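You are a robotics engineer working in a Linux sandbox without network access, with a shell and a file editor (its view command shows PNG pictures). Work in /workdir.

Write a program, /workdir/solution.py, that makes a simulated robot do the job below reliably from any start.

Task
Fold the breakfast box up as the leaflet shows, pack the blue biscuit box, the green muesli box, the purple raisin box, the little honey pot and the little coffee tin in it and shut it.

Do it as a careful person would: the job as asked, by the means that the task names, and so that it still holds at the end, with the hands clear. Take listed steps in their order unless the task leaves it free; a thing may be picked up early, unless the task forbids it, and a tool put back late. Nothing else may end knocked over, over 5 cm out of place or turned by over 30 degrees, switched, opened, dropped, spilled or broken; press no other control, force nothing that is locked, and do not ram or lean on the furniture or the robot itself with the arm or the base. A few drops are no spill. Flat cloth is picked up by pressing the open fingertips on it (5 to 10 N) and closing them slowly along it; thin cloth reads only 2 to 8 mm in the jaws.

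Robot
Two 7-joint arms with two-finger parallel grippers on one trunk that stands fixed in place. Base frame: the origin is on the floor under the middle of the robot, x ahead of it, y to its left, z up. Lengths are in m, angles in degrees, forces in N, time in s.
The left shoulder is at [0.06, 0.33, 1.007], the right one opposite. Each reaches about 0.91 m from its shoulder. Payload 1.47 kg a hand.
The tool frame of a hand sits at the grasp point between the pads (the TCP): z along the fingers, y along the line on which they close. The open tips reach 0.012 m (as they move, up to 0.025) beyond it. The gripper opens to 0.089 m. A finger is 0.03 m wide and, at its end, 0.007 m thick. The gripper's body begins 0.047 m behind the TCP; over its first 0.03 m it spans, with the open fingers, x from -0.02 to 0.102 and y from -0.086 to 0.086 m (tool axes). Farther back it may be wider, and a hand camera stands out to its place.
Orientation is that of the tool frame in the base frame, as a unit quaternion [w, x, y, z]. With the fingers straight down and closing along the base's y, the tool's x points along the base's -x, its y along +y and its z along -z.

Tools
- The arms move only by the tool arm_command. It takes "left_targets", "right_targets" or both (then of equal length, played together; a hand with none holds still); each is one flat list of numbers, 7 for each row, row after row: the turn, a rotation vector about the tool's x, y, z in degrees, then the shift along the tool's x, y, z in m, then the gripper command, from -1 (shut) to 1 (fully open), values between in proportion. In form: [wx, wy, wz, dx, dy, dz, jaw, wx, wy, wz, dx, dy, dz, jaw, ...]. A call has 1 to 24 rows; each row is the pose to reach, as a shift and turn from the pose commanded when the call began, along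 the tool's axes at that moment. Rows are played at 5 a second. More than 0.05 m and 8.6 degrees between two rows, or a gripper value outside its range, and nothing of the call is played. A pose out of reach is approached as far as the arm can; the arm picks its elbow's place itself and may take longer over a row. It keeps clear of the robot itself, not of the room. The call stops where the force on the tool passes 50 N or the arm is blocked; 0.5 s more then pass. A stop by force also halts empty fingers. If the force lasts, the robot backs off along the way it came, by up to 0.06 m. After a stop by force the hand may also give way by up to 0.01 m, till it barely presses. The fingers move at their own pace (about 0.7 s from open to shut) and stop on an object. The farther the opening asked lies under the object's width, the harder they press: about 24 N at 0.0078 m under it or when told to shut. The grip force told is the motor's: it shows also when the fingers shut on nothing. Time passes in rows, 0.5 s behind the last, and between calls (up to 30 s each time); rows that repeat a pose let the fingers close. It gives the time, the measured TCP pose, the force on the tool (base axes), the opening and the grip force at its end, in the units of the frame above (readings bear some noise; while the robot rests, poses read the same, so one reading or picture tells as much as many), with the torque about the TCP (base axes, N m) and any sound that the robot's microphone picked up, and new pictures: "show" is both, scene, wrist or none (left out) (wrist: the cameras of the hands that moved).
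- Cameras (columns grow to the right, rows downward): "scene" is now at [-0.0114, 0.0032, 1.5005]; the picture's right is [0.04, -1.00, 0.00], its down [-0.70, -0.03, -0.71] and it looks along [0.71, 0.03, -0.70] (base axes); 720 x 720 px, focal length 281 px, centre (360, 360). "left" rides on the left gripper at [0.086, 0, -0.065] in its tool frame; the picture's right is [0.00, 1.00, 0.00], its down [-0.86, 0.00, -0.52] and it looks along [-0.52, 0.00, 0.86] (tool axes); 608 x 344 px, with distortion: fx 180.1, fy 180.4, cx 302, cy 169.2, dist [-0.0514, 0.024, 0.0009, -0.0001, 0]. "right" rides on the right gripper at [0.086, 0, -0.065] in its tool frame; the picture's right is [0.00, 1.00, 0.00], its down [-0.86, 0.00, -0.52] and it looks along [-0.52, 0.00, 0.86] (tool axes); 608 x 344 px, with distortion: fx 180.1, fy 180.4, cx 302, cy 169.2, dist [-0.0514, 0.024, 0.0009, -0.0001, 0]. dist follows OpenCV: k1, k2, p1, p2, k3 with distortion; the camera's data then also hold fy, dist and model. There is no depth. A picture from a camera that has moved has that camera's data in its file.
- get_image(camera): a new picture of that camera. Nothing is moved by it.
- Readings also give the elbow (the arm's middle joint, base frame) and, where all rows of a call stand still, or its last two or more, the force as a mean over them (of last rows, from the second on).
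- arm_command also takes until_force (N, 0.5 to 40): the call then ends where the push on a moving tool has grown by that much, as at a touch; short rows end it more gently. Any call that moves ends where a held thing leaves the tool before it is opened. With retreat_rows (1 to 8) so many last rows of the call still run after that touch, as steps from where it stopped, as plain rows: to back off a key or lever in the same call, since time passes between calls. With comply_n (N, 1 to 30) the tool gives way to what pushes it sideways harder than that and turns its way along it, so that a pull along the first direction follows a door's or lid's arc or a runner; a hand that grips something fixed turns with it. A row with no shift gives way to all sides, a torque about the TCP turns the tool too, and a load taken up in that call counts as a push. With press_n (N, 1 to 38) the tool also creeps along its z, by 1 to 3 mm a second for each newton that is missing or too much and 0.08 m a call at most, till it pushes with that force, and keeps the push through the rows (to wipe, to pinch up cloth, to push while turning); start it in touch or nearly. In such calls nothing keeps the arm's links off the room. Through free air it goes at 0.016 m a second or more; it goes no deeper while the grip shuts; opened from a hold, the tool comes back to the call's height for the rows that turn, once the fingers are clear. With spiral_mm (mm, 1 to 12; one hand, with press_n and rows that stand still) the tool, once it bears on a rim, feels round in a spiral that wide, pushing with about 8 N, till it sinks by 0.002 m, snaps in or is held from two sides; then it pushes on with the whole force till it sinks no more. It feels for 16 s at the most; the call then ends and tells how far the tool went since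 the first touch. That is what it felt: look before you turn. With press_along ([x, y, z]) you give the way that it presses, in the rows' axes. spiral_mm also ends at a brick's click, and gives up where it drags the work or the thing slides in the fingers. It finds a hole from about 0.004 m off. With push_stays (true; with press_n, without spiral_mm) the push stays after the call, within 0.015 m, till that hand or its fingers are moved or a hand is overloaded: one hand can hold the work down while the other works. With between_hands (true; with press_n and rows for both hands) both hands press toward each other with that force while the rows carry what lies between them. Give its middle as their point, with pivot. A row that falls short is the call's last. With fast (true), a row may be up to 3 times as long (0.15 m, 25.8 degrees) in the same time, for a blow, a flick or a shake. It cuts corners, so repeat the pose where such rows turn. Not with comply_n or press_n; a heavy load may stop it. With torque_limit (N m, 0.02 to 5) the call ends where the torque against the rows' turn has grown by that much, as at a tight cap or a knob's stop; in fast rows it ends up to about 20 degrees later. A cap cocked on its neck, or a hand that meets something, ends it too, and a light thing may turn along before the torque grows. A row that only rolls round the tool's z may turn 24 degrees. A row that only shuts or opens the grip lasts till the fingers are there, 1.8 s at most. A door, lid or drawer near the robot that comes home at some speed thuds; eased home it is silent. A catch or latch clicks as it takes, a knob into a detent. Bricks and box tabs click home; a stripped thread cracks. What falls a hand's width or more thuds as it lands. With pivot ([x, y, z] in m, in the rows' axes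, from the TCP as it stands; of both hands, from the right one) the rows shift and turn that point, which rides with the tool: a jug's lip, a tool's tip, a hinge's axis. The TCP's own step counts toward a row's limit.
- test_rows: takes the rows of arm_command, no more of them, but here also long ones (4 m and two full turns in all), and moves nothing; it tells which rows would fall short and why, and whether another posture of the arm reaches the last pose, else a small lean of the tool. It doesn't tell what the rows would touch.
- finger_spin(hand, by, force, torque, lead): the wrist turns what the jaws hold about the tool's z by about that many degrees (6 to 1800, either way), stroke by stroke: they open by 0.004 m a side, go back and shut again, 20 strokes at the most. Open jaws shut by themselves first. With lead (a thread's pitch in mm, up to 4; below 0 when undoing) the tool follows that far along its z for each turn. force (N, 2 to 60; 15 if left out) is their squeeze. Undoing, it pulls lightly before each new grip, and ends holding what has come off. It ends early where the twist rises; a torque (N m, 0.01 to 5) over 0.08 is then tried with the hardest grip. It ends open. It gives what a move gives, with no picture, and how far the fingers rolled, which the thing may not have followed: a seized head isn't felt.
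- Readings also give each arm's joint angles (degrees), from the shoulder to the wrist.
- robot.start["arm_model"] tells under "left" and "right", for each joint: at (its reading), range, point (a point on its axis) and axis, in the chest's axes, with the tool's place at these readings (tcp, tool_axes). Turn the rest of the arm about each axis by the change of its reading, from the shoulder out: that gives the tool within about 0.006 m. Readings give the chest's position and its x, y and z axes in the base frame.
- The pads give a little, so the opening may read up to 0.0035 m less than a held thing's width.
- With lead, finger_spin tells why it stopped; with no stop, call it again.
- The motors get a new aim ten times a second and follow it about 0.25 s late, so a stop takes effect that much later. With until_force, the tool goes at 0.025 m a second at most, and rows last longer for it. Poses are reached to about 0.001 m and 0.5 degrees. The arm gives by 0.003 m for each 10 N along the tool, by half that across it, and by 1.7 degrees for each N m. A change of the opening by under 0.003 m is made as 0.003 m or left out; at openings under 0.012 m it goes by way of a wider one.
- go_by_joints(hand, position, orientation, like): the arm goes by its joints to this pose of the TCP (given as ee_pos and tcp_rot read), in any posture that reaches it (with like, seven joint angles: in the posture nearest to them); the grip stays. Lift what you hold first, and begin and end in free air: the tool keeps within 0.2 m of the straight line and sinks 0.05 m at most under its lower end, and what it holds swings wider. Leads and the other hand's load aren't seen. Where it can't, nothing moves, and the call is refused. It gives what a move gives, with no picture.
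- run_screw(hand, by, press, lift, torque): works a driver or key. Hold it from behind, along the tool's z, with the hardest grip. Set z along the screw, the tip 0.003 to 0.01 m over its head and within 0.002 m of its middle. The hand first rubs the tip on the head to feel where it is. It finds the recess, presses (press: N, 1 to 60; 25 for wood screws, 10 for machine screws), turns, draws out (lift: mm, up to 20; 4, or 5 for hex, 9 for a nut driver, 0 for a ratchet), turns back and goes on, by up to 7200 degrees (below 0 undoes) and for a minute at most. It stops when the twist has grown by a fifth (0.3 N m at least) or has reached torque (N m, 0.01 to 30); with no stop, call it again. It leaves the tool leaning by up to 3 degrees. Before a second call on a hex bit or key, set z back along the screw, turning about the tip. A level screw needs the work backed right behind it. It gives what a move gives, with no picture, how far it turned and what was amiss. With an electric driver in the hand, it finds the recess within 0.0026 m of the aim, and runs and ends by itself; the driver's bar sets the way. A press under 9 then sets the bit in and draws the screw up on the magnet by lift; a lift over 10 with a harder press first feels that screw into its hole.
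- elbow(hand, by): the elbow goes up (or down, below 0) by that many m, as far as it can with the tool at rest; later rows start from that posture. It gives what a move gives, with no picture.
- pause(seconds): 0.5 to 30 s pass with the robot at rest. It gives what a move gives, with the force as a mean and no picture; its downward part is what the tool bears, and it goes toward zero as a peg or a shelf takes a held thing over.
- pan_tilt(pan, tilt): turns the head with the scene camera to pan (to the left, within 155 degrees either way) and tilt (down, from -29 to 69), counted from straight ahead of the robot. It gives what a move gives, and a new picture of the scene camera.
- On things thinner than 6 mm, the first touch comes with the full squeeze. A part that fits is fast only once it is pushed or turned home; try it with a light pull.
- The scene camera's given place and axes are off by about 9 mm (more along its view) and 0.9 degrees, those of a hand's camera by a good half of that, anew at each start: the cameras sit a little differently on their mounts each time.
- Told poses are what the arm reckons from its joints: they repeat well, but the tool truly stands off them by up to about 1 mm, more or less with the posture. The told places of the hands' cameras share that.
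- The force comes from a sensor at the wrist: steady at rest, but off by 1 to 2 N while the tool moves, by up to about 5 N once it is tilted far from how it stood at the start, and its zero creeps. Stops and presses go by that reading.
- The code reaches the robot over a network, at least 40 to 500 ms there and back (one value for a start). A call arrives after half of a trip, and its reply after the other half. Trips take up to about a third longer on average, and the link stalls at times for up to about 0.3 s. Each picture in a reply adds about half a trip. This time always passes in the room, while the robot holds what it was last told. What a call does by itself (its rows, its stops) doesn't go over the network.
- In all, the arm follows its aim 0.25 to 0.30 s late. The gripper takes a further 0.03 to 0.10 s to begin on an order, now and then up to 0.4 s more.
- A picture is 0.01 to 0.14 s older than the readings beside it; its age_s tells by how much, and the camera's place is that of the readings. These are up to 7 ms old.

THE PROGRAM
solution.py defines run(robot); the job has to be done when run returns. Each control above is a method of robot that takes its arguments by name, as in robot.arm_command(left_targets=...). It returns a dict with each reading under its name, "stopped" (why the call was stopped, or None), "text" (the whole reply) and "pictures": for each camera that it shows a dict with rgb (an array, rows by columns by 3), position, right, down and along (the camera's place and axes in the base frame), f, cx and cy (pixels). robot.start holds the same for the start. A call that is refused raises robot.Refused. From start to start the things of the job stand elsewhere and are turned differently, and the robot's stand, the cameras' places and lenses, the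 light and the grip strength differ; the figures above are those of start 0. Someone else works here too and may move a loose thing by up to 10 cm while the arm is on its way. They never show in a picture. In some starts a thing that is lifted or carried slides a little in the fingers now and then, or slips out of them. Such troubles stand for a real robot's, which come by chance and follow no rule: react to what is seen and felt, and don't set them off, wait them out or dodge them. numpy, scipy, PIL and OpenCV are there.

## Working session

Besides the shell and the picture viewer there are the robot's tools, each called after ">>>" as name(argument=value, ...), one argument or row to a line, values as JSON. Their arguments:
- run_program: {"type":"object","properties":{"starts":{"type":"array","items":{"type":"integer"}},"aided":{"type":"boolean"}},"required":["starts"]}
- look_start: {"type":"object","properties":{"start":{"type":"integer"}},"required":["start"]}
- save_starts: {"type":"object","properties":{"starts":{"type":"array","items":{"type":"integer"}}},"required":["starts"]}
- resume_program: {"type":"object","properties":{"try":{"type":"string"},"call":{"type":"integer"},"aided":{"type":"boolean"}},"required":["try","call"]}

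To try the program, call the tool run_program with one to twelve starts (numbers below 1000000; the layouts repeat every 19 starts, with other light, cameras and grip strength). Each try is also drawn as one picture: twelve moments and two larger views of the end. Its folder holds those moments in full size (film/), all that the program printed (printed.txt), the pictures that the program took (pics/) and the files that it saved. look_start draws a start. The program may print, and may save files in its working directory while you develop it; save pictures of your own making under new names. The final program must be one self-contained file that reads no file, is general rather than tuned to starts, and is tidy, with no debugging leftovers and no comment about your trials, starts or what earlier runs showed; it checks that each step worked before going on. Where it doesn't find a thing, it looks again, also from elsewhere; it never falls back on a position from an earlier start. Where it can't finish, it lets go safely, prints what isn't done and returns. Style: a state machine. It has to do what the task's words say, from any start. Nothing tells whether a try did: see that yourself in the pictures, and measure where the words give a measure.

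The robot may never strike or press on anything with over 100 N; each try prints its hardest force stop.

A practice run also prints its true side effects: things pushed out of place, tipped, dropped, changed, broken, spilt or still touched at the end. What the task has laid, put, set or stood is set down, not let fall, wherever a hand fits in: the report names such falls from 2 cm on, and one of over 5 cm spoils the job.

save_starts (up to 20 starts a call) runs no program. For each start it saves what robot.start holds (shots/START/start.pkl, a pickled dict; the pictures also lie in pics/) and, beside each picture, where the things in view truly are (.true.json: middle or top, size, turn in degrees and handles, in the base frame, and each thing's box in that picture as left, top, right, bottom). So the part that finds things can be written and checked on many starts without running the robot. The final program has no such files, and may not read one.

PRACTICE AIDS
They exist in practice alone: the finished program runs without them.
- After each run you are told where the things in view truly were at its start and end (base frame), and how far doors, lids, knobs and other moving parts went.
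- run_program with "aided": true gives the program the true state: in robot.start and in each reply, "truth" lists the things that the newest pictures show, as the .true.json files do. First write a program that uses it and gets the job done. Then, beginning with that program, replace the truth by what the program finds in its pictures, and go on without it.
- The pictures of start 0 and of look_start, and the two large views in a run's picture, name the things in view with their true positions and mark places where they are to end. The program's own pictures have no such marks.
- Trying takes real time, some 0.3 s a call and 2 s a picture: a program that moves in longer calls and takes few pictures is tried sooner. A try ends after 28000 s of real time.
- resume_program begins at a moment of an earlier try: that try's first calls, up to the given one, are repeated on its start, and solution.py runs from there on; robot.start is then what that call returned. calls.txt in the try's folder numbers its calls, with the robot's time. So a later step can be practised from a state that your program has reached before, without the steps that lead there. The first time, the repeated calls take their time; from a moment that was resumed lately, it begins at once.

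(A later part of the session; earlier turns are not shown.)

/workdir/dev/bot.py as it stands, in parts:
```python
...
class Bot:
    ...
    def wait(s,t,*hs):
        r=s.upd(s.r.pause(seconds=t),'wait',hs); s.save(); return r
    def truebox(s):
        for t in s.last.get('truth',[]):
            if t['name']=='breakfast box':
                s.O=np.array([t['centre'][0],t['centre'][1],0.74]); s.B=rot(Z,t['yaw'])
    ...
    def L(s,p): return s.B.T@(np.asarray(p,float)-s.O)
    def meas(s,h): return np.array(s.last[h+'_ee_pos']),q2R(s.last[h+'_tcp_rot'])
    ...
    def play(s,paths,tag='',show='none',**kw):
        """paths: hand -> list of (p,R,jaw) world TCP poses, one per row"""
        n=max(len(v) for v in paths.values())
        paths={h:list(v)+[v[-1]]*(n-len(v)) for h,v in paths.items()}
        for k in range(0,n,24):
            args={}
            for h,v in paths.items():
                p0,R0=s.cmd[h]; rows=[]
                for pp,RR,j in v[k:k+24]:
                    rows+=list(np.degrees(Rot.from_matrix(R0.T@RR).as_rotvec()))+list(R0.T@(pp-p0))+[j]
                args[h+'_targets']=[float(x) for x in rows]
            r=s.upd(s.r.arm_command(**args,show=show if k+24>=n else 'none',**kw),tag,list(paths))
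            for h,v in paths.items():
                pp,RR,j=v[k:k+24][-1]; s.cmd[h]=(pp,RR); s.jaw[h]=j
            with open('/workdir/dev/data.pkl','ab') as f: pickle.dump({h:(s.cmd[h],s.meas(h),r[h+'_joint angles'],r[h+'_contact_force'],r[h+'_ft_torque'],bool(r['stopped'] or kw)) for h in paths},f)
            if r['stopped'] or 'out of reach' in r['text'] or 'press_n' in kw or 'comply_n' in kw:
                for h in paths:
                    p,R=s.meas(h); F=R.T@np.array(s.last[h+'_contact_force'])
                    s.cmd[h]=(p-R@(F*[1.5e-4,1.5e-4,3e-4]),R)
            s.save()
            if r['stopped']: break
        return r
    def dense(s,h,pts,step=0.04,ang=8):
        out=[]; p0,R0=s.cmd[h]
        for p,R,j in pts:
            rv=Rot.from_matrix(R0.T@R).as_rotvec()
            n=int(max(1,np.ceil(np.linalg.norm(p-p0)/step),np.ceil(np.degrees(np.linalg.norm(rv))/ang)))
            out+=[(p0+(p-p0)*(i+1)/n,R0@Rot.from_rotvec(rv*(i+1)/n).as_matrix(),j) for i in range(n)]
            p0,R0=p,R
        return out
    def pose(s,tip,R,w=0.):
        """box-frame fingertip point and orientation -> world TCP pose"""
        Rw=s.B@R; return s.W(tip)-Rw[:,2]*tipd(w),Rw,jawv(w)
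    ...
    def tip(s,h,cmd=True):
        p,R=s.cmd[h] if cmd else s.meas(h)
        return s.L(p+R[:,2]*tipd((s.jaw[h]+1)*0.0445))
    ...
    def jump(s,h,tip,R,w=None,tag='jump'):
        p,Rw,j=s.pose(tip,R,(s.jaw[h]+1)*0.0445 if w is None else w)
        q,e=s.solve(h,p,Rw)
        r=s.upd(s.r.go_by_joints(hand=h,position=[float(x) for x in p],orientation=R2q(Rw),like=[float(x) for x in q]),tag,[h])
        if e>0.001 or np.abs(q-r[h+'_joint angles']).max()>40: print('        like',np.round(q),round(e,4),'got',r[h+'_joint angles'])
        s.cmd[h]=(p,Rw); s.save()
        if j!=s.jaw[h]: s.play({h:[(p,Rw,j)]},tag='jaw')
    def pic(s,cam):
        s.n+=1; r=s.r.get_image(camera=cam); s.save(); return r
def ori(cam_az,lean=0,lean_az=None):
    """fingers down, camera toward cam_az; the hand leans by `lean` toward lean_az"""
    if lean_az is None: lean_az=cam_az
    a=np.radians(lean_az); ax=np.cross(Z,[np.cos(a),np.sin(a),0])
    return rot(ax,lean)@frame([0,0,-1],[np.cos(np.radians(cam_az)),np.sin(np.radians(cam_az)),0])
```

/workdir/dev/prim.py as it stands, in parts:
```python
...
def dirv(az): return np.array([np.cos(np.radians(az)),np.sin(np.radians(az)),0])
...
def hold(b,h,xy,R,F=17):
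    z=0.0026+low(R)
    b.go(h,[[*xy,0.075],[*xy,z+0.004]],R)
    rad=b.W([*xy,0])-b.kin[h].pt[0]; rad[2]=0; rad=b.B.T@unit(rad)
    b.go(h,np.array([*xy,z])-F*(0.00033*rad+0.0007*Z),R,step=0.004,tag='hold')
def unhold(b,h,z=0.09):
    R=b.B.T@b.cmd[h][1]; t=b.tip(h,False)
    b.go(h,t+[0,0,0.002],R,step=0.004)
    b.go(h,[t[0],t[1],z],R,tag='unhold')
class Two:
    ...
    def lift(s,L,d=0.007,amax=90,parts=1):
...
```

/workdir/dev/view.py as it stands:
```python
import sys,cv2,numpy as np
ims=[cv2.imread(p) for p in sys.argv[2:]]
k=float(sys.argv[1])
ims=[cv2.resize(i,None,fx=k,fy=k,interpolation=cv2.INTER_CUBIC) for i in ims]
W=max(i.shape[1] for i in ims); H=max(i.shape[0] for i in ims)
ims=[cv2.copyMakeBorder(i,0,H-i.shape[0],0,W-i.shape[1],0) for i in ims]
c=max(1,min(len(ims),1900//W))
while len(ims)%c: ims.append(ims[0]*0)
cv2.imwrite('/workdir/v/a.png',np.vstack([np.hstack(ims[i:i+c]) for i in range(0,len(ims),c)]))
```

>>> resume_program(
  try="017_start9",
  call=91,
  aided=true,
)

```text
start 9: the program ran to its end; ended at 232 s after 10 calls; force stops 0; side effects: brekkie left side is still touched; picture: runs/018_start9/film.png
truly, at the start (base frame, m): breakfast box middle [0.5, -0.082, 0.741], turned -84.0 degrees; blue biscuit box middle [0.702, 0.236, 0.75], turned 6.0 degrees; breakfast box inside top [0.501, -0.081, 0.743], turned -84.0 degrees; green muesli box middle [0.622, -0.304, 0.75], turned -153.0 degrees; purple raisin box middle [0.582, 0.238, 0.749], turned 155.0 degrees; little honey pot middle [0.535, -0.399, 0.75], turned 70.0 degrees; little coffee tin middle [0.778, 0.092, 0.75], turned -45.0 degrees; breakfast box right front ear middle [0.42, -0.217, 0.741], turned to -0.0 degrees (shut 90.0, open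 0.0); breakfast box right side middle [0.512, -0.208, 0.741], turned to 0.0 degrees (shut 90.0, open 0.0); breakfast box front wall middle [0.408, -0.091, 0.741], turned to -0.0 degrees (shut 90.0, open 0.0); breakfast box wall top middle [0.38, -0.094, 0.741], turned to -0.0 degrees (shut 90.0, open 0.0); breakfast box left back ear middle [0.578, 0.053, 0.741], turned to 0.0 degrees (shut 90.0, open 0.0); breakfast box inner wall middle [0.352, -0.096, 0.741], turned to -0.0 degrees (shut 90.0, open 0.0); breakfast box left lid wing middle [0.669, 0.051, 0.741], turned to 0.0 degrees (shut 90.0, open 0.0); breakfast box left side middle [0.487, 0.044, 0.741], turned to 0.0 degrees (shut 90.0, open 0.0); breakfast box right back ear middle [0.603, -0.198, 0.741], turned to 0.0 degrees (shut 90.0, open 0.0)
truly, at the end (base frame, m): breakfast box middle [0.505, -0.083, 0.742], turned -83.0 degrees; blue biscuit box middle [0.702, 0.236, 0.75], turned 6.0 degrees; breakfast box inside top [0.507, -0.083, 0.743], turned -83.0 degrees; green muesli box middle [0.622, -0.304, 0.75], turned -153.0 degrees; purple raisin box middle [0.582, 0.238, 0.749], turned 155.0 degrees; little honey pot middle [0.535, -0.399, 0.75], turned 70.0 degrees; little coffee tin middle [0.778, 0.092, 0.75], turned -45.0 degrees; breakfast box left side middle [0.493, 0.018, 0.767], turned to 89.8 degrees (shut 90.0, open 0.0); breakfast box left back ear middle [0.563, -0.002, 0.767], turned to 81.4 degrees (shut 90.0, open 0.0); breakfast box inner wall middle [0.433, -0.091, 0.796], turned to 50.4 degrees (shut 90.0, open 0.0); breakfast box wall top middle [0.409, -0.094, 0.784], turned to 57.0 degrees (shut 90.0, open 0.0); breakfast box left front ear middle [0.432, -0.019, 0.767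], turned to 87.2 degrees (shut 90.0, open 0.0); breakfast box front wall middle [0.423, -0.093, 0.761], turned to 51.9 degrees (shut 90.0, open 0.0); breakfast box right front ear middle [0.446, -0.167, 0.771], turned to 80.7 degrees (shut 90.0, open 0.0); breakfast box back wall middle [0.596, -0.073, 0.741], turned to 0.0 degrees (shut 90.0, open 0.0); breakfast box right side middle [0.517, -0.188, 0.766], turned to 81.4 degrees (shut 90.0, open 0.0)
truly, parts that move: breakfast box right front ear turns from 90 (shut) to 0 (open) degrees: -0 at the start, -0 to 102.7 on the way, 80.7 at the end; breakfast box right side turns from 90 (shut) to 0 (open) degrees: 0 at the start, 0 to 90.5 on the way, 81.4 at the end; breakfast box front wall turns from 90 (shut) to 0 (open) degrees: -0 at the start, -0 to 90.5 on the way, 51.9 at the end; breakfast box wall top turns from 90 (shut) to 0 (open) degrees: -0 at the start, -0 to 98.1 on the way, 57 at the end; breakfast box left back ear turns from 90 (shut) to 0 (open) degrees: 0 at the start, 0 to 81.5 on the way, 81.4 at the end; breakfast box inner wall turns from 90 (shut) to 0 (open) degrees: -0 at the start, -0 to 92.5 on the way, 50.4 at the end; breakfast box left lid wing turns from 90 (shut) to 0 (open) degrees: 0 at the start, 0 to 0.8 on the way, 0.8 at the end; breakfast box left side turns from 90 (shut) to 0 (open) degrees: 0 at the start, 0 to 90 on the way, 89.8 at the end
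```

```bash
cd /workdir; cat log.txt
```

```text
 92 -0.042 0.014 r(19.1,-55.2,17.0) F(1.1,-1.9,6.1) w26.0g3 box(-1,0,2),-83,0 IW=56
 93 -0.042 0.007 r(18.8,-55.1,10.1) F(-0.1,-2.8,6.5) w26.4g4 IW=60 WT=98
 94 -0.045 0.02 r(19.7,-55.5,10.0) F(0.6,-4.1,6.0) w24.8g15 box(0,1,1),-83,0 FW=89 IW=63 WT=96
 95 -0.05 0.012 r(19.5,-56.1,9.9) F(1.5,-3.8,6.1) w23.2g23 IW=70 rS=90 WT=91
 96 -0.055 0.006 r(19.5,-56.9,9.8) F(0.7,-2.5,6.8) w21.7g24 IW=76 WT=87
 97 -0.06 0.0 r(19.5,-59.1,10.0) F(1.0,-1.3,6.2) w19.2g23 box(0,0,1),-83,0 IW=87 WT=80
 98 -0.063 0.0 r(19.3,-60.7,10.0) F(0.4,0.8,5.6) w17.7g20 box(-0,-1,1),-84,0 IW=92 WT=77
100 open r(19.6,-65.4,100.3) F(0.4,-0.1,-0.3) w30.4g0 box(0,0,2),-83,0 FW=52 IW=50 lfE=87 lW=1 rfE=81 rS=81 WT=57
```

```bash
cd /workdir; cat > solution.py <<'E'
import sys; sys.path.insert(0,'/workdir/dev'); sys.dont_write_bytecode=True
from prim import *
def run(robot):
    b=Bot(robot,('018_start9',98)); b.truebox()
    R=ori(0); X=0.02
    def P(yi,z,w): return b.pose([X,yi-w/2,z],R,w)
    def go(L,step=0.006,**k): return b.play({'right':b.dense('right',[P(*p) for p in L],step)},**k)
    for i in range(3): b.wait(2,'right')
    for z in (0.01,0.012,0.014,0.014):
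        go([(-0.063,z,0)]*6,0.004,tag=f'{z}')
    b.pic('left')
    go([(-0.05,0.014,0.03)]*3+[(-0.05,0.1,0.03)],0.03,tag='open',show='wrist')
    b.pic('left')
E
```

```text
(no output)
```

>>> resume_program(
  try="018_start9",
  call=98,
  aided=true,
)

```text
start 9: the program ran to its end; ended at 249 s after 10 calls; force stops 0; side effects: brekkie left side is still touched; picture: runs/019_start9/film.png
truly, at the start (base frame, m): breakfast box middle [0.5, -0.082, 0.741], turned -84.0 degrees; blue biscuit box middle [0.702, 0.236, 0.75], turned 6.0 degrees; breakfast box inside top [0.501, -0.081, 0.743], turned -84.0 degrees; green muesli box middle [0.622, -0.304, 0.75], turned -153.0 degrees; purple raisin box middle [0.582, 0.238, 0.749], turned 155.0 degrees; little honey pot middle [0.535, -0.399, 0.75], turned 70.0 degrees; little coffee tin middle [0.778, 0.092, 0.75], turned -45.0 degrees; breakfast box right front ear middle [0.42, -0.217, 0.741], turned to -0.0 degrees (shut 90.0, open 0.0); breakfast box right side middle [0.512, -0.208, 0.741], turned to 0.0 degrees (shut 90.0, open 0.0); breakfast box front wall middle [0.408, -0.091, 0.741], turned to -0.0 degrees (shut 90.0, open 0.0); breakfast box wall top middle [0.38, -0.094, 0.741], turned to -0.0 degrees (shut 90.0, open 0.0); breakfast box left back ear middle [0.578, 0.053, 0.741], turned to 0.0 degrees (shut 90.0, open 0.0); breakfast box inner wall middle [0.352, -0.096, 0.741], turned to -0.0 degrees (shut 90.0, open 0.0); breakfast box left lid wing middle [0.669, 0.051, 0.741], turned to 0.0 degrees (shut 90.0, open 0.0); breakfast box left side middle [0.487, 0.044, 0.741], turned to 0.0 degrees (shut 90.0, open 0.0); breakfast box right back ear middle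 [0.603, -0.198, 0.741], turned to 0.0 degrees (shut 90.0, open 0.0)
truly, at the end (base frame, m): breakfast box middle [0.505, -0.083, 0.742], turned -83.0 degrees; blue biscuit box middle [0.702, 0.236, 0.75], turned 6.0 degrees; breakfast box inside top [0.506, -0.083, 0.743], turned -83.0 degrees; green muesli box middle [0.622, -0.304, 0.75], turned -153.0 degrees; purple raisin box middle [0.582, 0.238, 0.749], turned 155.0 degrees; little honey pot middle [0.535, -0.399, 0.75], turned 70.0 degrees; little coffee tin middle [0.778, 0.092, 0.75], turned -45.0 degrees; breakfast box left side middle [0.493, 0.018, 0.767], turned to 89.7 degrees (shut 90.0, open 0.0); breakfast box left back ear middle [0.563, -0.002, 0.767], turned to 81.4 degrees (shut 90.0, open 0.0); breakfast box wall top middle [0.442, -0.09, 0.792], turned to 76.9 degrees (shut 90.0, open 0.0); breakfast box left front ear middle [0.433, -0.019, 0.767], turned to 89.6 degrees (shut 90.0, open 0.0); breakfast box inner wall middle [0.445, -0.09, 0.768], turned to 102.1 degrees (shut 90.0, open 0.0); breakfast box front wall middle [0.438, -0.091, 0.767], turned to 89.6 degrees (shut 90.0, open 0.0); breakfast box back wall middle [0.596, -0.073, 0.742], turned to -0.0 degrees (shut 90.0, open 0.0); breakfast box right side middle [0.516, -0.185, 0.767], turned to 88.6 degrees (shut 90.0, open 0.0); breakfast box left lid wing middle [0.672, 0.052, 0.742], turned to 0.0 degrees (shut 90.0, open 0.0)
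truly, parts that move: breakfast box right front ear turns from 90 (shut) to 0 (open) degrees: -0 at the start, -0 to -0 on the way, -0 at the end; breakfast box right side turns from 90 (shut) to 0 (open) degrees: 0 at the start, 0 to 90.1 on the way, 88.6 at the end; breakfast box front wall turns from 90 (shut) to 0 (open) degrees: -0 at the start, -0 to 90 on the way, 89.6 at the end; breakfast box wall top turns from 90 (shut) to 0 (open) degrees: -0 at the start, -0 to 97.7 on the way, 76.9 at the end; breakfast box left back ear turns from 90 (shut) to 0 (open) degrees: 0 at the start, 0 to 81.4 on the way, 81.4 at the end; breakfast box inner wall turns from 90 (shut) to 0 (open) degrees: -0 at the start, -0 to 107.8 on the way, 102.1 at the end; breakfast box left lid wing turns from 90 (shut) to 0 (open) degrees: 0 at the start, 0 to 0 on the way, 0 at the end; breakfast box left side turns from 90 (shut) to 0 (open) degrees: 0 at the start, 0 to 90.2 on the way, 89.7 at the end
```

```bash
cd /workdir; cat log.txt
```

```text
 99 wait r(19.2,-60.2,9.9) F(0.1,0.1,5.2) w16.4g17 box(0,0,1),-84,0 IW=96 rS=89 WT=75
100 wait r(19.2,-61.7,9.7) F(0.4,-0.8,5.7) w9.6g15 box(0,2,2),-83,0 FW=90 IW=108 WT=72
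101 wait r(19.2,-61.8,9.7) F(0.4,-0.7,5.7) w9.6g15
102 0.01 r(19.8,-63.1,9.6) F(-0.8,-0.4,-0.3) w9.6g15 box(0,1,2),-84,0
103 0.012 r(19.7,-63.4,11.1) F(-0.9,0.1,-2.1) w9.6g15 box(0,0,3),-84,0
104 0.014 r(20.0,-63.0,12.7) F(-0.8,-0.2,-3.6) w9.6g16 box(1,1,4),-84,1 IW=107 WT=73
105 0.014 r(20.0,-63.1,12.7) F(-0.9,-0.3,-3.3) w9.6g15
107 open r(20.1,-65.2,100.8) F(0.5,-0.3,-0.3) w29.5g0 box(0,1,2),-83,0 IW=102 WT=77
```

```bash
cd /workdir; cat > solution.py <<'E'
import sys; sys.path.insert(0,'/workdir/dev'); sys.dont_write_bytecode=True
from prim import *
def run(robot):
    b=Bot(robot,('019_start9',108)); b.truebox()
    R=ori(0); X=0.03
    for t in b.last['truth']: print(t)
    b.go('right',[X,-0.0605,0.07],R)
    for z in (0.056,0.053,0.050,0.047,0.044,0.041,0.038):
        r=b.go('right',[X,-0.0605,z],R,step=0.002,tag=f'{z}')
    print(r['text'])
    b.go('right',[X,-0.0605,0.1],R)
    b.jump('right',[0.06,-0.01,0.07],ori(90,25,60))
    b.pic('right')
E
```

```text
(no output)
```

>>> resume_program(
  try="019_start9",
  call=108,
  aided=true,
)

```text
start 9: the program ran to its end; ended at 266 s after 11 calls; force stops 0; side effects: brekkie left side is still touched; picture: runs/020_start9/film.png
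truly, at the start (base frame, m): breakfast box middle [0.5, -0.082, 0.741], turned -84.0 degrees; blue biscuit box middle [0.702, 0.236, 0.75], turned 6.0 degrees; breakfast box inside top [0.501, -0.081, 0.743], turned -84.0 degrees; green muesli box middle [0.622, -0.304, 0.75], turned -153.0 degrees; purple raisin box middle [0.582, 0.238, 0.749], turned 155.0 degrees; little honey pot middle [0.535, -0.399, 0.75], turned 70.0 degrees; little coffee tin middle [0.778, 0.092, 0.75], turned -45.0 degrees; breakfast box right front ear middle [0.42, -0.217, 0.741], turned to -0.0 degrees (shut 90.0, open 0.0); breakfast box right side middle [0.512, -0.208, 0.741], turned to 0.0 degrees (shut 90.0, open 0.0); breakfast box front wall middle [0.408, -0.091, 0.741], turned to -0.0 degrees (shut 90.0, open 0.0); breakfast box wall top middle [0.38, -0.094, 0.741], turned to -0.0 degrees (shut 90.0, open 0.0); breakfast box left back ear middle [0.578, 0.053, 0.741], turned to 0.0 degrees (shut 90.0, open 0.0); breakfast box inner wall middle [0.352, -0.096, 0.741], turned to -0.0 degrees (shut 90.0, open 0.0); breakfast box left lid wing middle [0.669, 0.051, 0.741], turned to 0.0 degrees (shut 90.0, open 0.0); breakfast box left side middle [0.487, 0.044, 0.741], turned to 0.0 degrees (shut 90.0, open 0.0); breakfast box right back ear middle [0.603, -0.198, 0.741], turned to 0.0 degrees (shut 90.0, open 0.0)
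truly, at the end (base frame, m): breakfast box middle [0.505, -0.083, 0.742], turned -83.0 degrees; blue biscuit box middle [0.702, 0.236, 0.75], turned 6.0 degrees; breakfast box inside top [0.507, -0.083, 0.743], turned -83.0 degrees; green muesli box middle [0.622, -0.304, 0.75], turned -153.0 degrees; purple raisin box middle [0.582, 0.238, 0.749], turned 155.0 degrees; little honey pot middle [0.535, -0.399, 0.75], turned 70.0 degrees; breakfast box left side middle [0.493, 0.018, 0.767], turned to 89.8 degrees (shut 90.0, open 0.0); breakfast box left back ear middle [0.563, -0.002, 0.767], turned to 81.4 degrees (shut 90.0, open 0.0); breakfast box right side middle [0.516, -0.184, 0.767], turned to 89.5 degrees (shut 90.0, open 0.0); breakfast box right front ear middle [0.45, -0.162, 0.767], turned to 89.6 degrees (shut 90.0, open 0.0); breakfast box right back ear middle [0.581, -0.149, 0.767], turned to 79.9 degrees (shut 90.0, open 0.0); breakfast box left front ear middle [0.434, -0.019, 0.767], turned to 89.6 degrees (shut 90.0, open 0.0); breakfast box wall top middle [0.442, -0.09, 0.791], turned to 92.1 degrees (shut 90.0, open 0.0); breakfast box inner wall middle [0.446, -0.09, 0.767], turned to 87.1 degrees (shut 90.0, open 0.0); breakfast box front wall middle [0.438, -0.091, 0.767], turned to 89.4 degrees (shut 90.0, open 0.0); breakfast box back wall middle [0.596, -0.073, 0.742], turned to -0.0 degrees (shut 90.0, open 0.0)
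truly, parts that move: breakfast box right front ear turns from 90 (shut) to 0 (open) degrees: -0 at the start, -0 to 90.8 on the way, 89.6 at the end; breakfast box right side turns from 90 (shut) to 0 (open) degrees: 0 at the start, 0 to 89.5 on the way, 89.5 at the end; breakfast box front wall turns from 90 (shut) to 0 (open) degrees: -0 at the start, -0 to 90.6 on the way, 89.4 at the end; breakfast box wall top turns from 90 (shut) to 0 (open) degrees: -0 at the start, -0 to 92.1 on the way, 92.1 at the end; breakfast box left back ear turns from 90 (shut) to 0 (open) degrees: 0 at the start, 0 to 81.4 on the way, 81.4 at the end; breakfast box inner wall turns from 90 (shut) to 0 (open) degrees: -0 at the start, -0 to 107.8 on the way, 87.1 at the end; breakfast box left lid wing turns from 90 (shut) to 0 (open) degrees: 0 at the start, 0 to 0 on the way, 0 at the end; breakfast box left side turns from 90 (shut) to 0 (open) degrees: 0 at the start, 0 to 90.2 on the way, 89.8 at the end
```

```bash
cd /workdir; cat log.txt; ls runs/020*/pics;  python3 dev/view.py 2.5 $(ls runs/020*/pics/*right.png | tail -1)
```

```text
{'name': 'breakfast box', 'centre': [0.505, -0.083, 0.742], 'size': [0.203, 0.133, 0.003], 'yaw': -83.0, 'tilt': 0, 'foot_top_z': [0.74, 0.743]}
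{'name': 'blue biscuit box', 'centre': [0.702, 0.236, 0.75], 'size': [0.07, 0.04, 0.02], 'yaw': 6.0, 'tilt': 0, 'foot_top_z': [0.74, 0.76]}
{'name': 'breakfast box inside', 'top': [0.506, -0.083, 0.743], 'size': [0.176, 0.096], 'yaw': -83.0}
{'name': 'purple raisin box', 'centre': [0.582, 0.238, 0.749], 'size': [0.05, 0.035, 0.018], 'yaw': 155.0, 'tilt': 0, 'foot_top_z': [0.74, 0.758]}
{'name': 'little honey pot', 'centre': [0.535, -0.399, 0.75], 'size': [0.036, 0.036, 0.02], 'yaw': 70.0, 'tilt': 0, 'foot_top_z': [0.74, 0.76]}
{'name': 'little coffee tin', 'centre': [0.778, 0.092, 0.75], 'size': [0.038, 0.038, 0.02], 'yaw': -45.0, 'tilt': 0, 'foot_top_z': [0.74, 0.76]}
{'name': 'breakfast box left side', 'centre': [0.493, 0.018, 0.767], 'moves': 'turns', 'axis': [0.99, 0.11, 0.0], 'pivot': [0.493, 0.018, 0.742], 'now': 89.8, 'shut_open': [90.0, 0.0]}
{'name': 'breakfast box left back ear', 'centre': [0.563, -0.002, 0.767], 'handles': [[0.569, -0.023, 0.757]], 'moves': 'turns', 'axis': [0.0, 0.0, -1.0], 'pivot': [0.556, 0.025, 0.767], 'now': 81.4, 'shut_open': [90.0, 0.0]}
{'name': 'breakfast box wall top', 'centre': [0.442, -0.09, 0.792], 'moves': 'turns', 'axis': [-0.11, 0.99, 0.0], 'pivot': [0.438, -0.091, 0.792], 'now': 76.8, 'shut_open': [90.0, 0.0]}
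{'name': 'breakfast box left front ear', 'centre': [0.433, -0.019, 0.767], 'handles': [[0.436, -0.041, 0.757]], 'moves': 'turns', 'axis': [0.0, 0.0, 1.0], 'pivot': [0.43, 0.011, 0.767], 'now': 89.6, 'shut_open': [90.0, 0.0]}
{'name': 'breakfast box inner wall', 'centre': [0.445, -0.09, 0.768], 'handles': [[0.446, -0.09, 0.752]], 'moves': 'turns', 'axis': [-0.11, 0.99, 0.0], 'pivot': [0.445, -0.09, 0.793], 'now': 102.2, 'shut_open': [90.0, 0.0]}
{'name': 'breakfast box front wall', 'centre': [0.438, -0.091, 0.767], 'moves': 'turns', 'axis': [-0.11, 0.99, 0.0], 'pivot': [0.439, -0.091, 0.742], 'now': 89.6, 'shut_open': [90.0, 0.0]}
{'name': 'breakfast box right front ear', 'centre': [0.45, -0.163, 0.767], 'handles': [[0.447, -0.14, 0.764]], 'moves': 'turns', 'axis': [0.0, 0.02, -1.0], 'pivot': [0.454, -0.192, 0.767], 'now': 89.6, 'shut_open': [90.0, 0.0]}
{'name': 'breakfast box back wall', 'centre': [0.596, -0.073, 0.742], 'moves': 'turns', 'axis': [0.11, -0.99, 0.0], 'pivot': [0.571, -0.076, 0.742], 'now': -0.0, 'shut_open': [90.0, 0.0]}
{'name': 'breakfast box right side', 'centre': [0.516, -0.185, 0.767], 'moves': 'turns', 'axis': [-0.99, -0.11, 0.0], 'pivot': [0.516, -0.184, 0.742], 'now': 88.6, 'shut_open': [90.0, 0.0]}
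{'name': 'breakfast box left lid wing', 'centre': [0.672, 0.052, 0.742], 'handles': [[0.682, 0.069, 0.742]], 'moves': 'turns', 'axis': [0.99, 0.11, 0.0], 'pivot': [0.671, 0.034, 0.741], 'now': 0.0, 'shut_open': [90.0, 0.0]}
109  r(29.6,-60.5,70.5) F(0.2,-0.2,-0.1) w0.0g22 box(0,0,2),-83,0 WT=77
110 0.056 r(29.7,-60.1,56.2) F(0.3,-0.1,-0.1) w0.0g23 IW=101
111 0.053 r(29.4,-59.9,54.0) F(0.3,-0.2,1.1) w0.0g22 IW=100 WT=79
112 0.05 r(29.4,-59.8,53.5) F(1.1,-1.8,5.9) w0.0g23 box(0,0,1),-83,0 IW=98 WT=81
        heard: click, click
113 0.047 r(29.6,-58.8,53.1) F(2.2,-3.4,11.6) w0.0g23 rfE=91
114 0.044 r(29.6,-58.7,52.9) F(1.7,-4.4,15.2) w0.0g22 IW=96 WT=83
115 0.041 r(29.5,-58.5,52.1) F(2.7,-4.9,20.1) w0.0g23 IW=91 WT=88
116 0.038 r(29.5,-58.4,51.8) F(4.0,-7.6,25.6) w0.0g23 IW=88 WT=91
clock: 260.6
left_ee_pos: [0.5208, 0.0209, 0.7716]
left_tcp_rot: [0.001, 0.998, 0.058, 0.009]
left_contact_force: [1.6, 0.3, -0.6]
left_ft_torque: [0.01, 0.07, -0.03]
left_grip_width: 0.0028
left_grip_force: 24.2
left_joint angles: [33.6, 31.2, 0.4, 109.1, -1.1, 38.9, 41.4]
left_elbow: [0.223, 0.2211, 1.2309]
right_ee_pos: [0.4506, -0.1194, 0.8162]
right_tcp_rot: [-0.001, 0.749, -0.663, 0.001]
right_contact_force: [-7.1, -4.9, 25.6]
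right_ft_torque: [-0.11, 0.2, 0.03]
right_grip_width: 0.0
right_grip_force: 22.6
right_joint angles: [27.8, 9.1, 0.5, 133.6, -0.2, 37.1, 111.4]
right_elbow: [0.1471, -0.284, 1.2881]
right joints allow a turn about the tool's z of: [70.0, -330.0]
chest position: [-0.0004, -0.0, 1.007]
chest axes: [[1.0, 0.0, 0.0005], [0.0, 1.0, 0.0], [-0.0005, 0.0, 1.0]]
head pan, tilt: [-5.7, 50.5]
117  r(30.2,-60.9,100.5) F(0.3,-0.1,-0.1) w0.0g23 box(-0,-1,2),-83,0 IW=87 rfE=90 rS=90 WT=92
118 jump r(60.0,-9.7,70.0) F(0.6,0.1,0.1) w0.0g22 box(0,0,2),-83,0
144_left.json
144_left.png
156_right.json
156_right.png
```

View /workdir/v/a.png

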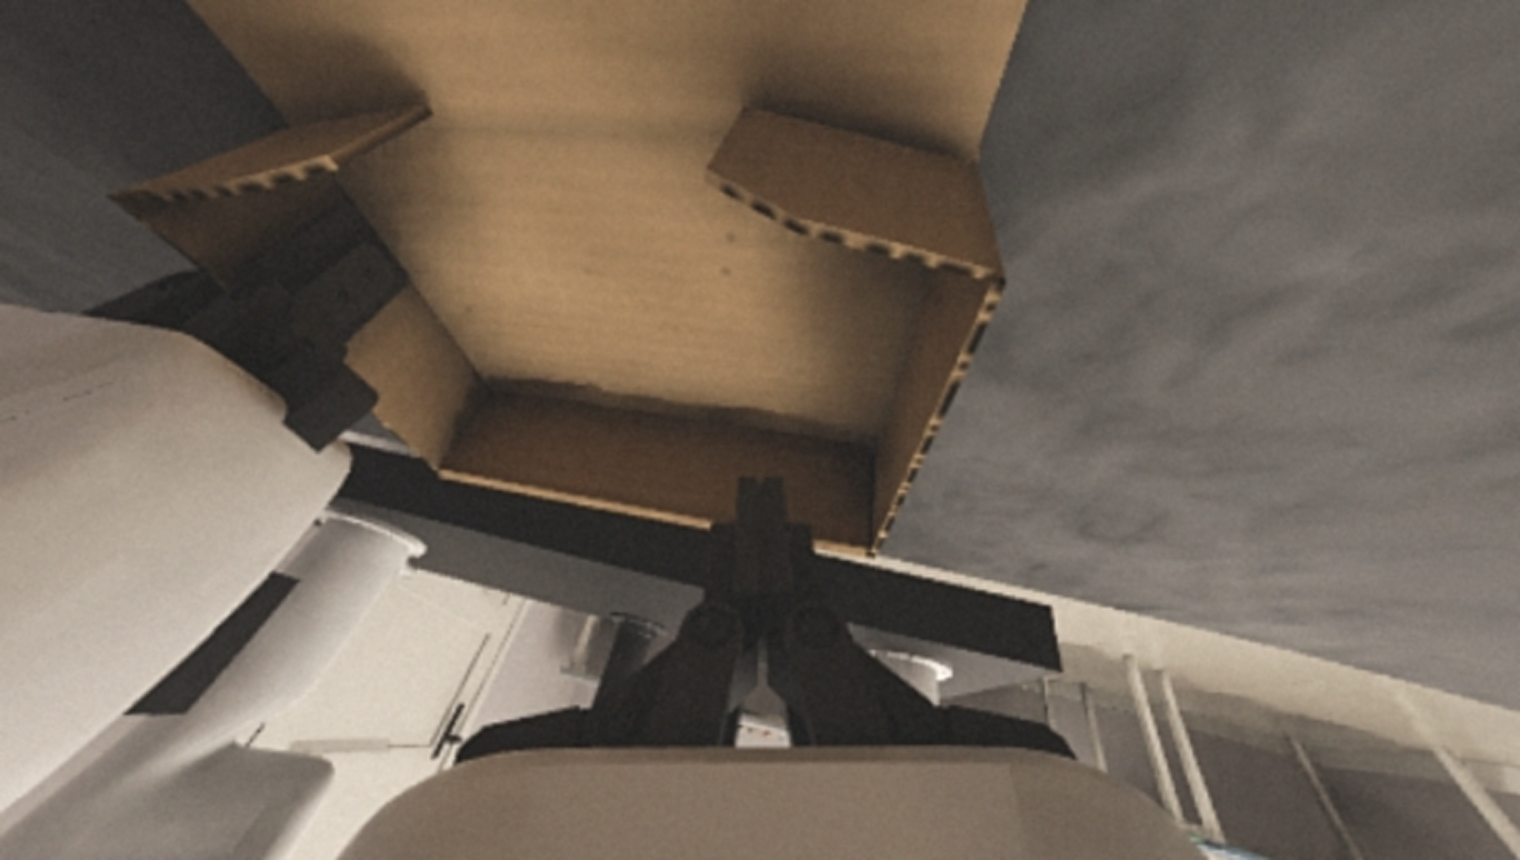

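```bash
cd /workdir; cat >> dev/prim.py <<'E'
def steer(b,h,O,yaw,lift=0.002):
    p,R=b.meas(h); pl=b.L(p); Rl=b.B.T@R; y0=np.degrees(np.arctan2(b.B[1,0],b.B[0,0])); O0=b.O.copy(); O=np.array([*O,0.74])
    n=int(max(abs(yaw-y0)/4,np.linalg.norm(O-O0)/0.012,2)); P=[]
    for t in np.linspace(0,1,n+1):
        B=rot(Z,y0+(yaw-y0)*t); P.append((O0+(O-O0)*t+B@pl+Z*lift,B@Rl,-1))
    b.play({h:P+[(P[-1][0]-Z*lift,P[-1][1],-1)]},tag='steer'); b.truebox()
def letgo(b,h,z=0.1,w=0.03):
    R=b.B.T@b.cmd[h][1]; t=b.tip(h,False)
    b.go(h,[t+[0,0,0.001]]*3+[[t[0],t[1],z]],R,w=w,tag='letgo')
def flap(b,h,c,az,L,amax,w=0.089,cam=1,t=8,r=0.03):
    T=Two(b,h,c,az,w,cam)
    T.lift(L,d=0.006,parts=2)
    f=lambda a,e=0.0013:(r*np.cos(np.radians(a))+e*np.sin(np.radians(a)),0.0013+r*np.sin(np.radians(a))-e*np.cos(np.radians(a)))
    T.go([f(a) for a in np.linspace(95,140,8)],0.01,tag='over')
    T.go([f(a) for a in np.linspace(140,amax,8)],0.01,tag='over')
    b.wait(t,h)
    T.go([f(a) for a in np.linspace(amax,90,6)]+[(0.022,0.04),(0.025,0.08)],0.02,tag='release')
E
cat > solution.py <<'E'
import sys; sys.path.insert(0,'/workdir/dev'); sys.dont_write_bytecode=True
from prim import *
def run(robot):
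    b=Bot(robot,('020_start9',119)); b.truebox()
    b.jump('right',[0.25,-0.05,0.15],ori(0))
    steer(b,'left',(0.52,-0.13),0)
    letgo(b,'left'); b.truebox()
    b.jump('left',[0,0.3,0.12],ori(90),0.089)
    R=ori(0,22,-90)
    b.jump('right',[0,0.15,0.12],R,0)
    hold(b,'right',(0,0.17),R,20)
    flap(b,'left',(0,0.2395),90,0.0415,178)
    b.pic('left')
    b.jump('left',[0.17,0.195,0.09],ori(0),0.03)
    flap(b,'left',(0.0965,0.195),0,0.0425,178,w=0.03)
    b.pic('scene')
E
```

```text
(no output)
```

>>> resume_program(
  try="020_start9",
  call=119,
  aided=true,
)

```text
start 9: the program ran to its end; ended at 352 s after 29 calls; force stops 0; side effects: brekkie lid is still touched; picture: runs/021_start9/film.png
truly, at the start (base frame, m): breakfast box middle [0.5, -0.082, 0.741], turned -84.0 degrees; blue biscuit box middle [0.702, 0.236, 0.75], turned 6.0 degrees; breakfast box inside top [0.501, -0.081, 0.743], turned -84.0 degrees; green muesli box middle [0.622, -0.304, 0.75], turned -153.0 degrees; purple raisin box middle [0.582, 0.238, 0.749], turned 155.0 degrees; little honey pot middle [0.535, -0.399, 0.75], turned 70.0 degrees; little coffee tin middle [0.778, 0.092, 0.75], turned -45.0 degrees; breakfast box right front ear middle [0.42, -0.217, 0.741], turned to -0.0 degrees (shut 90.0, open 0.0); breakfast box right side middle [0.512, -0.208, 0.741], turned to 0.0 degrees (shut 90.0, open 0.0); breakfast box front wall middle [0.408, -0.091, 0.741], turned to -0.0 degrees (shut 90.0, open 0.0); breakfast box wall top middle [0.38, -0.094, 0.741], turned to -0.0 degrees (shut 90.0, open 0.0); breakfast box left back ear middle [0.578, 0.053, 0.741], turned to 0.0 degrees (shut 90.0, open 0.0); breakfast box inner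 wall middle [0.352, -0.096, 0.741], turned to -0.0 degrees (shut 90.0, open 0.0); breakfast box left lid wing middle [0.669, 0.051, 0.741], turned to 0.0 degrees (shut 90.0, open 0.0); breakfast box left side middle [0.487, 0.044, 0.741], turned to 0.0 degrees (shut 90.0, open 0.0); breakfast box right back ear middle [0.603, -0.198, 0.741], turned to 0.0 degrees (shut 90.0, open 0.0)
truly, at the end (base frame, m): breakfast box middle [0.525, -0.131, 0.742], turned 1.0 degrees; blue biscuit box middle [0.702, 0.236, 0.75], turned 6.0 degrees; breakfast box inside top [0.525, -0.129, 0.743], turned 1.0 degrees; green muesli box middle [0.622, -0.304, 0.75], turned -153.0 degrees; purple raisin box middle [0.582, 0.238, 0.749], turned 155.0 degrees; little honey pot middle [0.535, -0.399, 0.75], turned 70.0 degrees; little coffee tin middle [0.778, 0.092, 0.75], turned -45.0 degrees; breakfast box lid middle [0.522, 0.048, 0.741], turned to 0.0 degrees (shut 90.0, open 0.0); breakfast box back wall middle [0.523, -0.039, 0.741], turned to -0.1 degrees (shut 90.0, open 0.0); breakfast box lid flap middle [0.521, 0.106, 0.762], turned to 96.6 degrees (shut 90.0, open 0.0); breakfast box right lid wing middle [0.62, 0.052, 0.76], turned to 86.6 degrees (shut 90.0, open 0.0); breakfast box right back ear middle [0.598, -0.061, 0.767], turned to 79.8 degrees (shut 90.0, open 0.0); breakfast box left back ear middle [0.45, -0.065, 0.767], turned to 81.3 degrees (shut 90.0, open 0.0); breakfast box left lid wing middle [0.406, 0.048, 0.742], turned to 0.2 degrees (shut 90.0, open 0.0); breakfast box right side middle [0.627, -0.129, 0.767], turned to 89.4 degrees (shut 90.0, open 0.0); breakfast box left side middle [0.423, -0.133, 0.767], turned to 89.6 degrees (shut 90.0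, open 0.0)
truly, parts that move: breakfast box right front ear turns from 90 (shut) to 0 (open) degrees: -0 at the start, -0 to 89.6 on the way, 89.6 at the end; breakfast box right side turns from 90 (shut) to 0 (open) degrees: 0 at the start, 0 to 89.5 on the way, 89.4 at the end; breakfast box front wall turns from 90 (shut) to 0 (open) degrees: -0 at the start, -0 to 90.6 on the way, 89.4 at the end; breakfast box wall top turns from 90 (shut) to 0 (open) degrees: -0 at the start, -0 to 92.1 on the way, 92 at the end; breakfast box left back ear turns from 90 (shut) to 0 (open) degrees: 0 at the start, 0 to 81.4 on the way, 81.3 at the end; breakfast box inner wall turns from 90 (shut) to 0 (open) degrees: -0 at the start, -0 to 102.2 on the way, 87.2 at the end; breakfast box left lid wing turns from 90 (shut) to 0 (open) degrees: 0 at the start, 0 to 0.2 on the way, 0.2 at the end; breakfast box left side turns from 90 (shut) to 0 (open) degrees: 0 at the start, 0 to 89.8 on the way, 89.6 at the end
```

```bash
cd /workdir; cat log.txt
```

```text
120 jump r(250.3,-50.3,149.8) F(0.3,-0.2,-0.2) w0.0g23 box(0,0,2),-83,0
121 steer l(11.3,-81.6,16.9) F(0.1,-0.0,-0.4) w2.8g24 box(52,16,13),0,1 BW=-1
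122 letgo l(-96.5,26.2,109.9) F(-0.1,0.0,0.0) w30.1g0 box(0,1,2),0,0
123 jump l(-0.4,300.4,106.5) F(-0.2,0.3,0.3) w30.1g0 box(0,0,2),0,0
124 jaw l(0.2,300.1,119.4) F(-0.1,-0.1,0.0) w88.7g0
125 jump r(-0.2,150.1,120.0) F(0.5,-0.1,0.1) w0.0g23
126  r(-0.2,169.9,9.3) F(0.3,0.2,0.0) w0.0g23
127 hold r(-1.1,169.1,3.1) F(-0.4,-0.5,15.7) w0.0g22
128  l(-1.3,305.8,8.1) F(-0.1,-0.1,0.3) w88.7g0
129 catch l(1.0,297.3,1.1) F(2.2,5.3,-1.7) w88.7g0 box(0,-1,2),0,0 BW=-0 FL=7
130 arc49 l(-0.0,284.6,24.0) F(-1.0,6.5,0.2) w88.7g0 box(1,-1,2),0,0 FL=42
131 arc90 l(0.5,256.7,29.1) F(0.7,3.3,1.3) w88.7g0 FL=87
132 over l(0.3,234.1,22.1) F(-0.4,3.1,2.7) w88.7g0 FL=135
133 over l(2.9,227.7,10.7) F(-3.7,9.0,12.9) w88.7g1 FL=162
134 wait l(3.0,227.5,10.5) F(-3.4,9.1,12.7) w88.7g0 box(1,-2,2),0,0
135 release l(-0.5,280.3,79.6) F(-0.1,-0.1,0.1) w88.7g0 FL=97
137 jump l(169.8,195.0,101.8) F(-0.1,0.0,0.2) w88.7g0
138 jaw l(170.0,194.9,89.5) F(-0.2,-0.1,0.2) w29.5g0 box(1,-1,2),0,0
139  l(163.7,198.1,8.7) F(-0.2,0.2,0.5) w29.5g0
140 catch l(154.6,193.9,4.9) F(7.9,-1.3,-1.1) w29.5g0 box(1,-1,2),1,0 rW=10
141 catch l(154.2,193.6,3.3) F(6.9,-0.8,-1.5) w29.5g0 rW=11
142 arc49 l(139.9,196.3,25.7) F(3.8,-0.2,-0.6) w29.5g0 box(1,0,2),1,0 rW=47
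143 arc90 l(113.0,195.7,31.2) F(2.6,0.5,1.6) w29.5g0 rW=88
144 over l(101.9,197.6,33.0) F(20.4,-1.3,7.4) w30.7g3 box(-1,1,2),1,0 rW=102
145 over l(91.2,200.4,13.1) F(11.8,5.2,8.3) w29.5g0 box(-3,1,2),1,0 rW=145
146 wait l(91.3,200.1,12.7) F(12.3,4.5,7.8) w29.5g0 rW=146
147 release l(136.1,195.3,79.8) F(0.1,0.0,-0.2) w29.5g0 box(-2,1,2),1,0 rW=87
```

```bash
cd /workdir; python3 - <<'E'
s=open('dev/bot.py').read()
s=s.replace("""                for h in paths:
                    p,R=s.meas(h); F=""","""                for h in (s.cmd if 'is now the measured' in r['text'] else paths):
                    p,R=s.meas(h); F=""")
s=s.replace("s.cmd[h]=(p-R@(F*[1.5e-4,1.5e-4,3e-4]),R)","s.cmd[h]=(p,R) if 'is now the measured' in r['text'] else (p-R@(F*[1.5e-4,1.5e-4,3e-4]),R)")
open('dev/bot.py','w').write(s)
E
cat > solution.py <<'E'
import sys; sys.path.insert(0,'/workdir/dev'); sys.dont_write_bytecode=True
from prim import *
def run(robot):
    b=Bot(robot,('021_start9',148)); b.truebox()
    b.go('left',[0.1,0.32,0.12],ori(0),w=0.03)
    unhold(b,'right',0.02); b.truebox()
    R=ori(0,25,-90)
    b.go('right',[0.02,0.17,0.02],R); hold(b,'right',(0.02,0.17),R,20)
    b.jump('left',[-0.17,0.195,0.09],ori(180),0.03)
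    flap(b,'left',(-0.0965,0.195),180,0.0425,165,w=0.03)
    unhold(b,'right',0.12); b.truebox()
    # pinch the front wall, lift the lid
    R=ori(0,15,-90)
    R=ori(0)
    b.jump('right',[0,-0.063,0.1],R,0.03)
    b.go('right',[0,-0.063,0.008],R,w=0.03)
    b.go('right',[[0,-0.063,0.007]]*4,R,w=0.0,tag='pinch')
    b.go('right',np.array([0,-0.063,0.0026])-10*(0.00033*dirv(25)+0.0007*Z),R,step=0.004,tag='hold')
    b.jump('left',[0,0.29,0.09],ori(90),0.089)
    T=Two(b,'left',(0,0.0666),90)
    T.lift(0.1742,d=0.006,amax=60,parts=6)
    b.pic('scene')
E
```

```text
(no output)
```

>>> resume_program(
  try="021_start9",
  call=148,
  aided=true,
)

```text
start 9: the program ran to its end; ended at 433 s after 34 calls; force stops 0; side effects: brekkie front is still touched; brekkie inner is still touched; picture: runs/022_start9/film.png
truly, at the start (base frame, m): breakfast box middle [0.5, -0.082, 0.741], turned -84.0 degrees; blue biscuit box middle [0.702, 0.236, 0.75], turned 6.0 degrees; breakfast box inside top [0.501, -0.081, 0.743], turned -84.0 degrees; green muesli box middle [0.622, -0.304, 0.75], turned -153.0 degrees; purple raisin box middle [0.582, 0.238, 0.749], turned 155.0 degrees; little honey pot middle [0.535, -0.399, 0.75], turned 70.0 degrees; little coffee tin middle [0.778, 0.092, 0.75], turned -45.0 degrees; breakfast box right front ear middle [0.42, -0.217, 0.741], turned to -0.0 degrees (shut 90.0, open 0.0); breakfast box right side middle [0.512, -0.208, 0.741], turned to 0.0 degrees (shut 90.0, open 0.0); breakfast box front wall middle [0.408, -0.091, 0.741], turned to -0.0 degrees (shut 90.0, open 0.0); breakfast box wall top middle [0.38, -0.094, 0.741], turned to -0.0 degrees (shut 90.0, open 0.0); breakfast box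 left back ear middle [0.578, 0.053, 0.741], turned to 0.0 degrees (shut 90.0, open 0.0); breakfast box inner wall middle [0.352, -0.096, 0.741], turned to -0.0 degrees (shut 90.0, open 0.0); breakfast box left lid wing middle [0.669, 0.051, 0.741], turned to 0.0 degrees (shut 90.0, open 0.0); breakfast box left side middle [0.487, 0.044, 0.741], turned to 0.0 degrees (shut 90.0, open 0.0); breakfast box right back ear middle [0.603, -0.198, 0.741], turned to 0.0 degrees (shut 90.0, open 0.0)
truly, at the end (base frame, m): breakfast box middle [0.527, -0.131, 0.742], turned 1.0 degrees; blue biscuit box middle [0.702, 0.236, 0.75], turned 6.0 degrees; breakfast box inside top [0.527, -0.13, 0.743], turned 1.0 degrees; green muesli box middle [0.622, -0.304, 0.75], turned -153.0 degrees; purple raisin box middle [0.582, 0.238, 0.749], turned 155.0 degrees; little honey pot middle [0.535, -0.399, 0.75], turned 70.0 degrees; breakfast box front wall middle [0.528, -0.198, 0.767], turned to 89.7 degrees (shut 90.0, open 0.0); breakfast box inner wall middle [0.528, -0.191, 0.767], turned to 88.4 degrees (shut 90.0, open 0.0); breakfast box wall top middle [0.528, -0.195, 0.791], turned to 92.2 degrees (shut 90.0, open 0.0); breakfast box right front ear middle [0.6, -0.193, 0.767], turned to 89.6 degrees (shut 90.0, open 0.0); breakfast box left front ear middle [0.455, -0.196, 0.767], turned to 89.6 degrees (shut 90.0, open 0.0); breakfast box right side middle [0.628, -0.129, 0.767], turned to 89.4 degrees (shut 90.0, open 0.0); breakfast box left side middle [0.425, -0.133, 0.767], turned to 89.5 degrees (shut 90.0, open 0.0); breakfast box lid flap middle [0.522, 0.1, 0.788], turned to 96.1 degrees (shut 90.0, open 0.0); breakfast box lid middle [0.523, 0.046, 0.756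], turned to 8.7 degrees (shut 90.0, open 0.0); breakfast box right back ear middle [0.6, -0.062, 0.767], turned to 80.2 degrees (shut 90.0, open 0.0)
truly, parts that move: breakfast box right front ear turns from 90 (shut) to 0 (open) degrees: -0 at the start, -0 to 89.9 on the way, 89.6 at the end; breakfast box right side turns from 90 (shut) to 0 (open) degrees: 0 at the start, 0 to 89.5 on the way, 89.4 at the end; breakfast box front wall turns from 90 (shut) to 0 (open) degrees: -0 at the start, -0 to 90.4 on the way, 89.7 at the end; breakfast box wall top turns from 90 (shut) to 0 (open) degrees: -0 at the start, -0 to 92.2 on the way, 92.2 at the end; breakfast box left back ear turns from 90 (shut) to 0 (open) degrees: 0 at the start, 0 to 81.4 on the way, 81.2 at the end; breakfast box inner wall turns from 90 (shut) to 0 (open) degrees: -0 at the start, -0 to 88.5 on the way, 88.4 at the end; breakfast box left lid wing turns from 90 (shut) to 0 (open) degrees: 0 at the start, 0 to 162.3 on the way, 96.8 at the end; breakfast box left side turns from 90 (shut) to 0 (open) degrees: 0 at the start, 0 to 89.8 on the way, 89.5 at the end
```

```bash
cd /workdir; cat log.txt
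```

```text
149  l(100.7,320.2,120.1) F(-0.2,-0.3,-0.1) w29.5g0 box(0,0,2),1,0
150  r(0.5,168.8,4.6) F(0.7,0.3,-0.1) w0.0g23
151 unhold r(0.8,168.3,20.2) F(0.6,0.1,0.1) w0.0g22
152  r(20.6,169.6,20.0) F(0.6,-0.1,-0.1) w0.0g22
153  r(19.5,170.0,9.5) F(0.7,0.2,0.0) w0.0g23
154 hold r(19.1,168.8,3.2) F(-0.2,-0.7,16.6) w0.0g22
155 jump l(-169.7,195.0,90.0) F(0.0,0.0,0.0) w29.5g0
156  l(-163.9,191.8,7.9) F(-0.2,0.0,0.2) w29.5g0
157 catch l(-155.0,198.5,2.0) F(-7.7,0.4,1.8) w29.5g0 box(1,-0,2),1,0 lW=6
158 catch l(-154.6,198.3,0.7) F(-6.1,-0.5,-0.8) w29.5g0
159 arc49 l(-141.5,195.8,24.4) F(-6.7,0.9,0.8) w29.5g0 lW=42
160 arc90 l(-112.6,194.3,30.2) F(-3.0,-0.4,1.6) w30.1g0 lW=88
161 over l(-89.6,194.2,22.3) F(-2.6,-0.6,2.5) w29.5g1 lW=137
162 over l(-82.5,194.5,11.9) F(-2.0,-1.5,2.8) w30.1g0 lW=162
163 wait l(-82.4,194.7,11.8) F(-1.0,-1.5,2.9) w30.1g1
164 release l(-136.5,194.8,80.4) F(-0.2,0.1,0.1) w29.5g0 lW=97
165  r(21.0,168.6,5.0) F(0.5,0.5,-0.1) w0.0g23
166 unhold r(20.6,168.3,119.7) F(0.3,0.5,-0.3) w0.0g22
167 jump r(-0.3,-63.3,100.0) F(0.1,-0.0,-0.2) w0.0g23 box(0,0,2),1,0
168 jaw r(-0.3,-63.4,100.6) F(0.1,-0.0,-0.3) w30.1g0
169  r(0.5,-63.0,7.6) F(0.1,-0.2,0.0) w30.1g0
170 pinch r(-0.1,-63.1,7.6) F(-0.5,-0.3,5.6) w9.3g28 box(-1,0,2),1,0 IW=88
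171 hold r(0.7,-63.1,7.8) F(-2.9,-0.8,23.4) w9.3g28 box(0,1,2),1,0
172 jump l(0.3,289.9,77.3) F(-0.2,-0.1,0.1) w29.5g0
173 jaw l(0.4,290.0,90.4) F(0.1,-0.2,0.1) w88.7g0
174  l(-1.0,265.2,8.8) F(0.2,-0.2,0.5) w88.7g0
175 catch l(1.7,257.4,2.6) F(1.2,5.1,0.1) w88.7g0 box(0,0,2),1,0 LID=1
176 arc12 l(0.4,251.1,29.4) F(-0.8,6.5,0.8) w88.7g0 LID=7
177 arc24 l(0.7,239.1,64.2) F(-0.6,5.1,1.0) w88.7g0 box(0,0,2),1,1 LID=14
178 arc33 l(0.5,226.4,88.0) F(1.2,3.0,0.4) w88.7g0 box(1,-0,3),1,1 LID=19
179 arc42 l(0.0,209.3,110.3) F(-0.8,2.2,0.0) w88.7g0 LID=29
180 arc51 l(0.0,189.7,129.7) F(-0.2,0.1,0.0) w88.7g0 box(1,-0,2),1,0 LID=9
181 arc60 l(-0.2,167.9,144.5) F(0.0,0.0,0.3) w88.7g0
```

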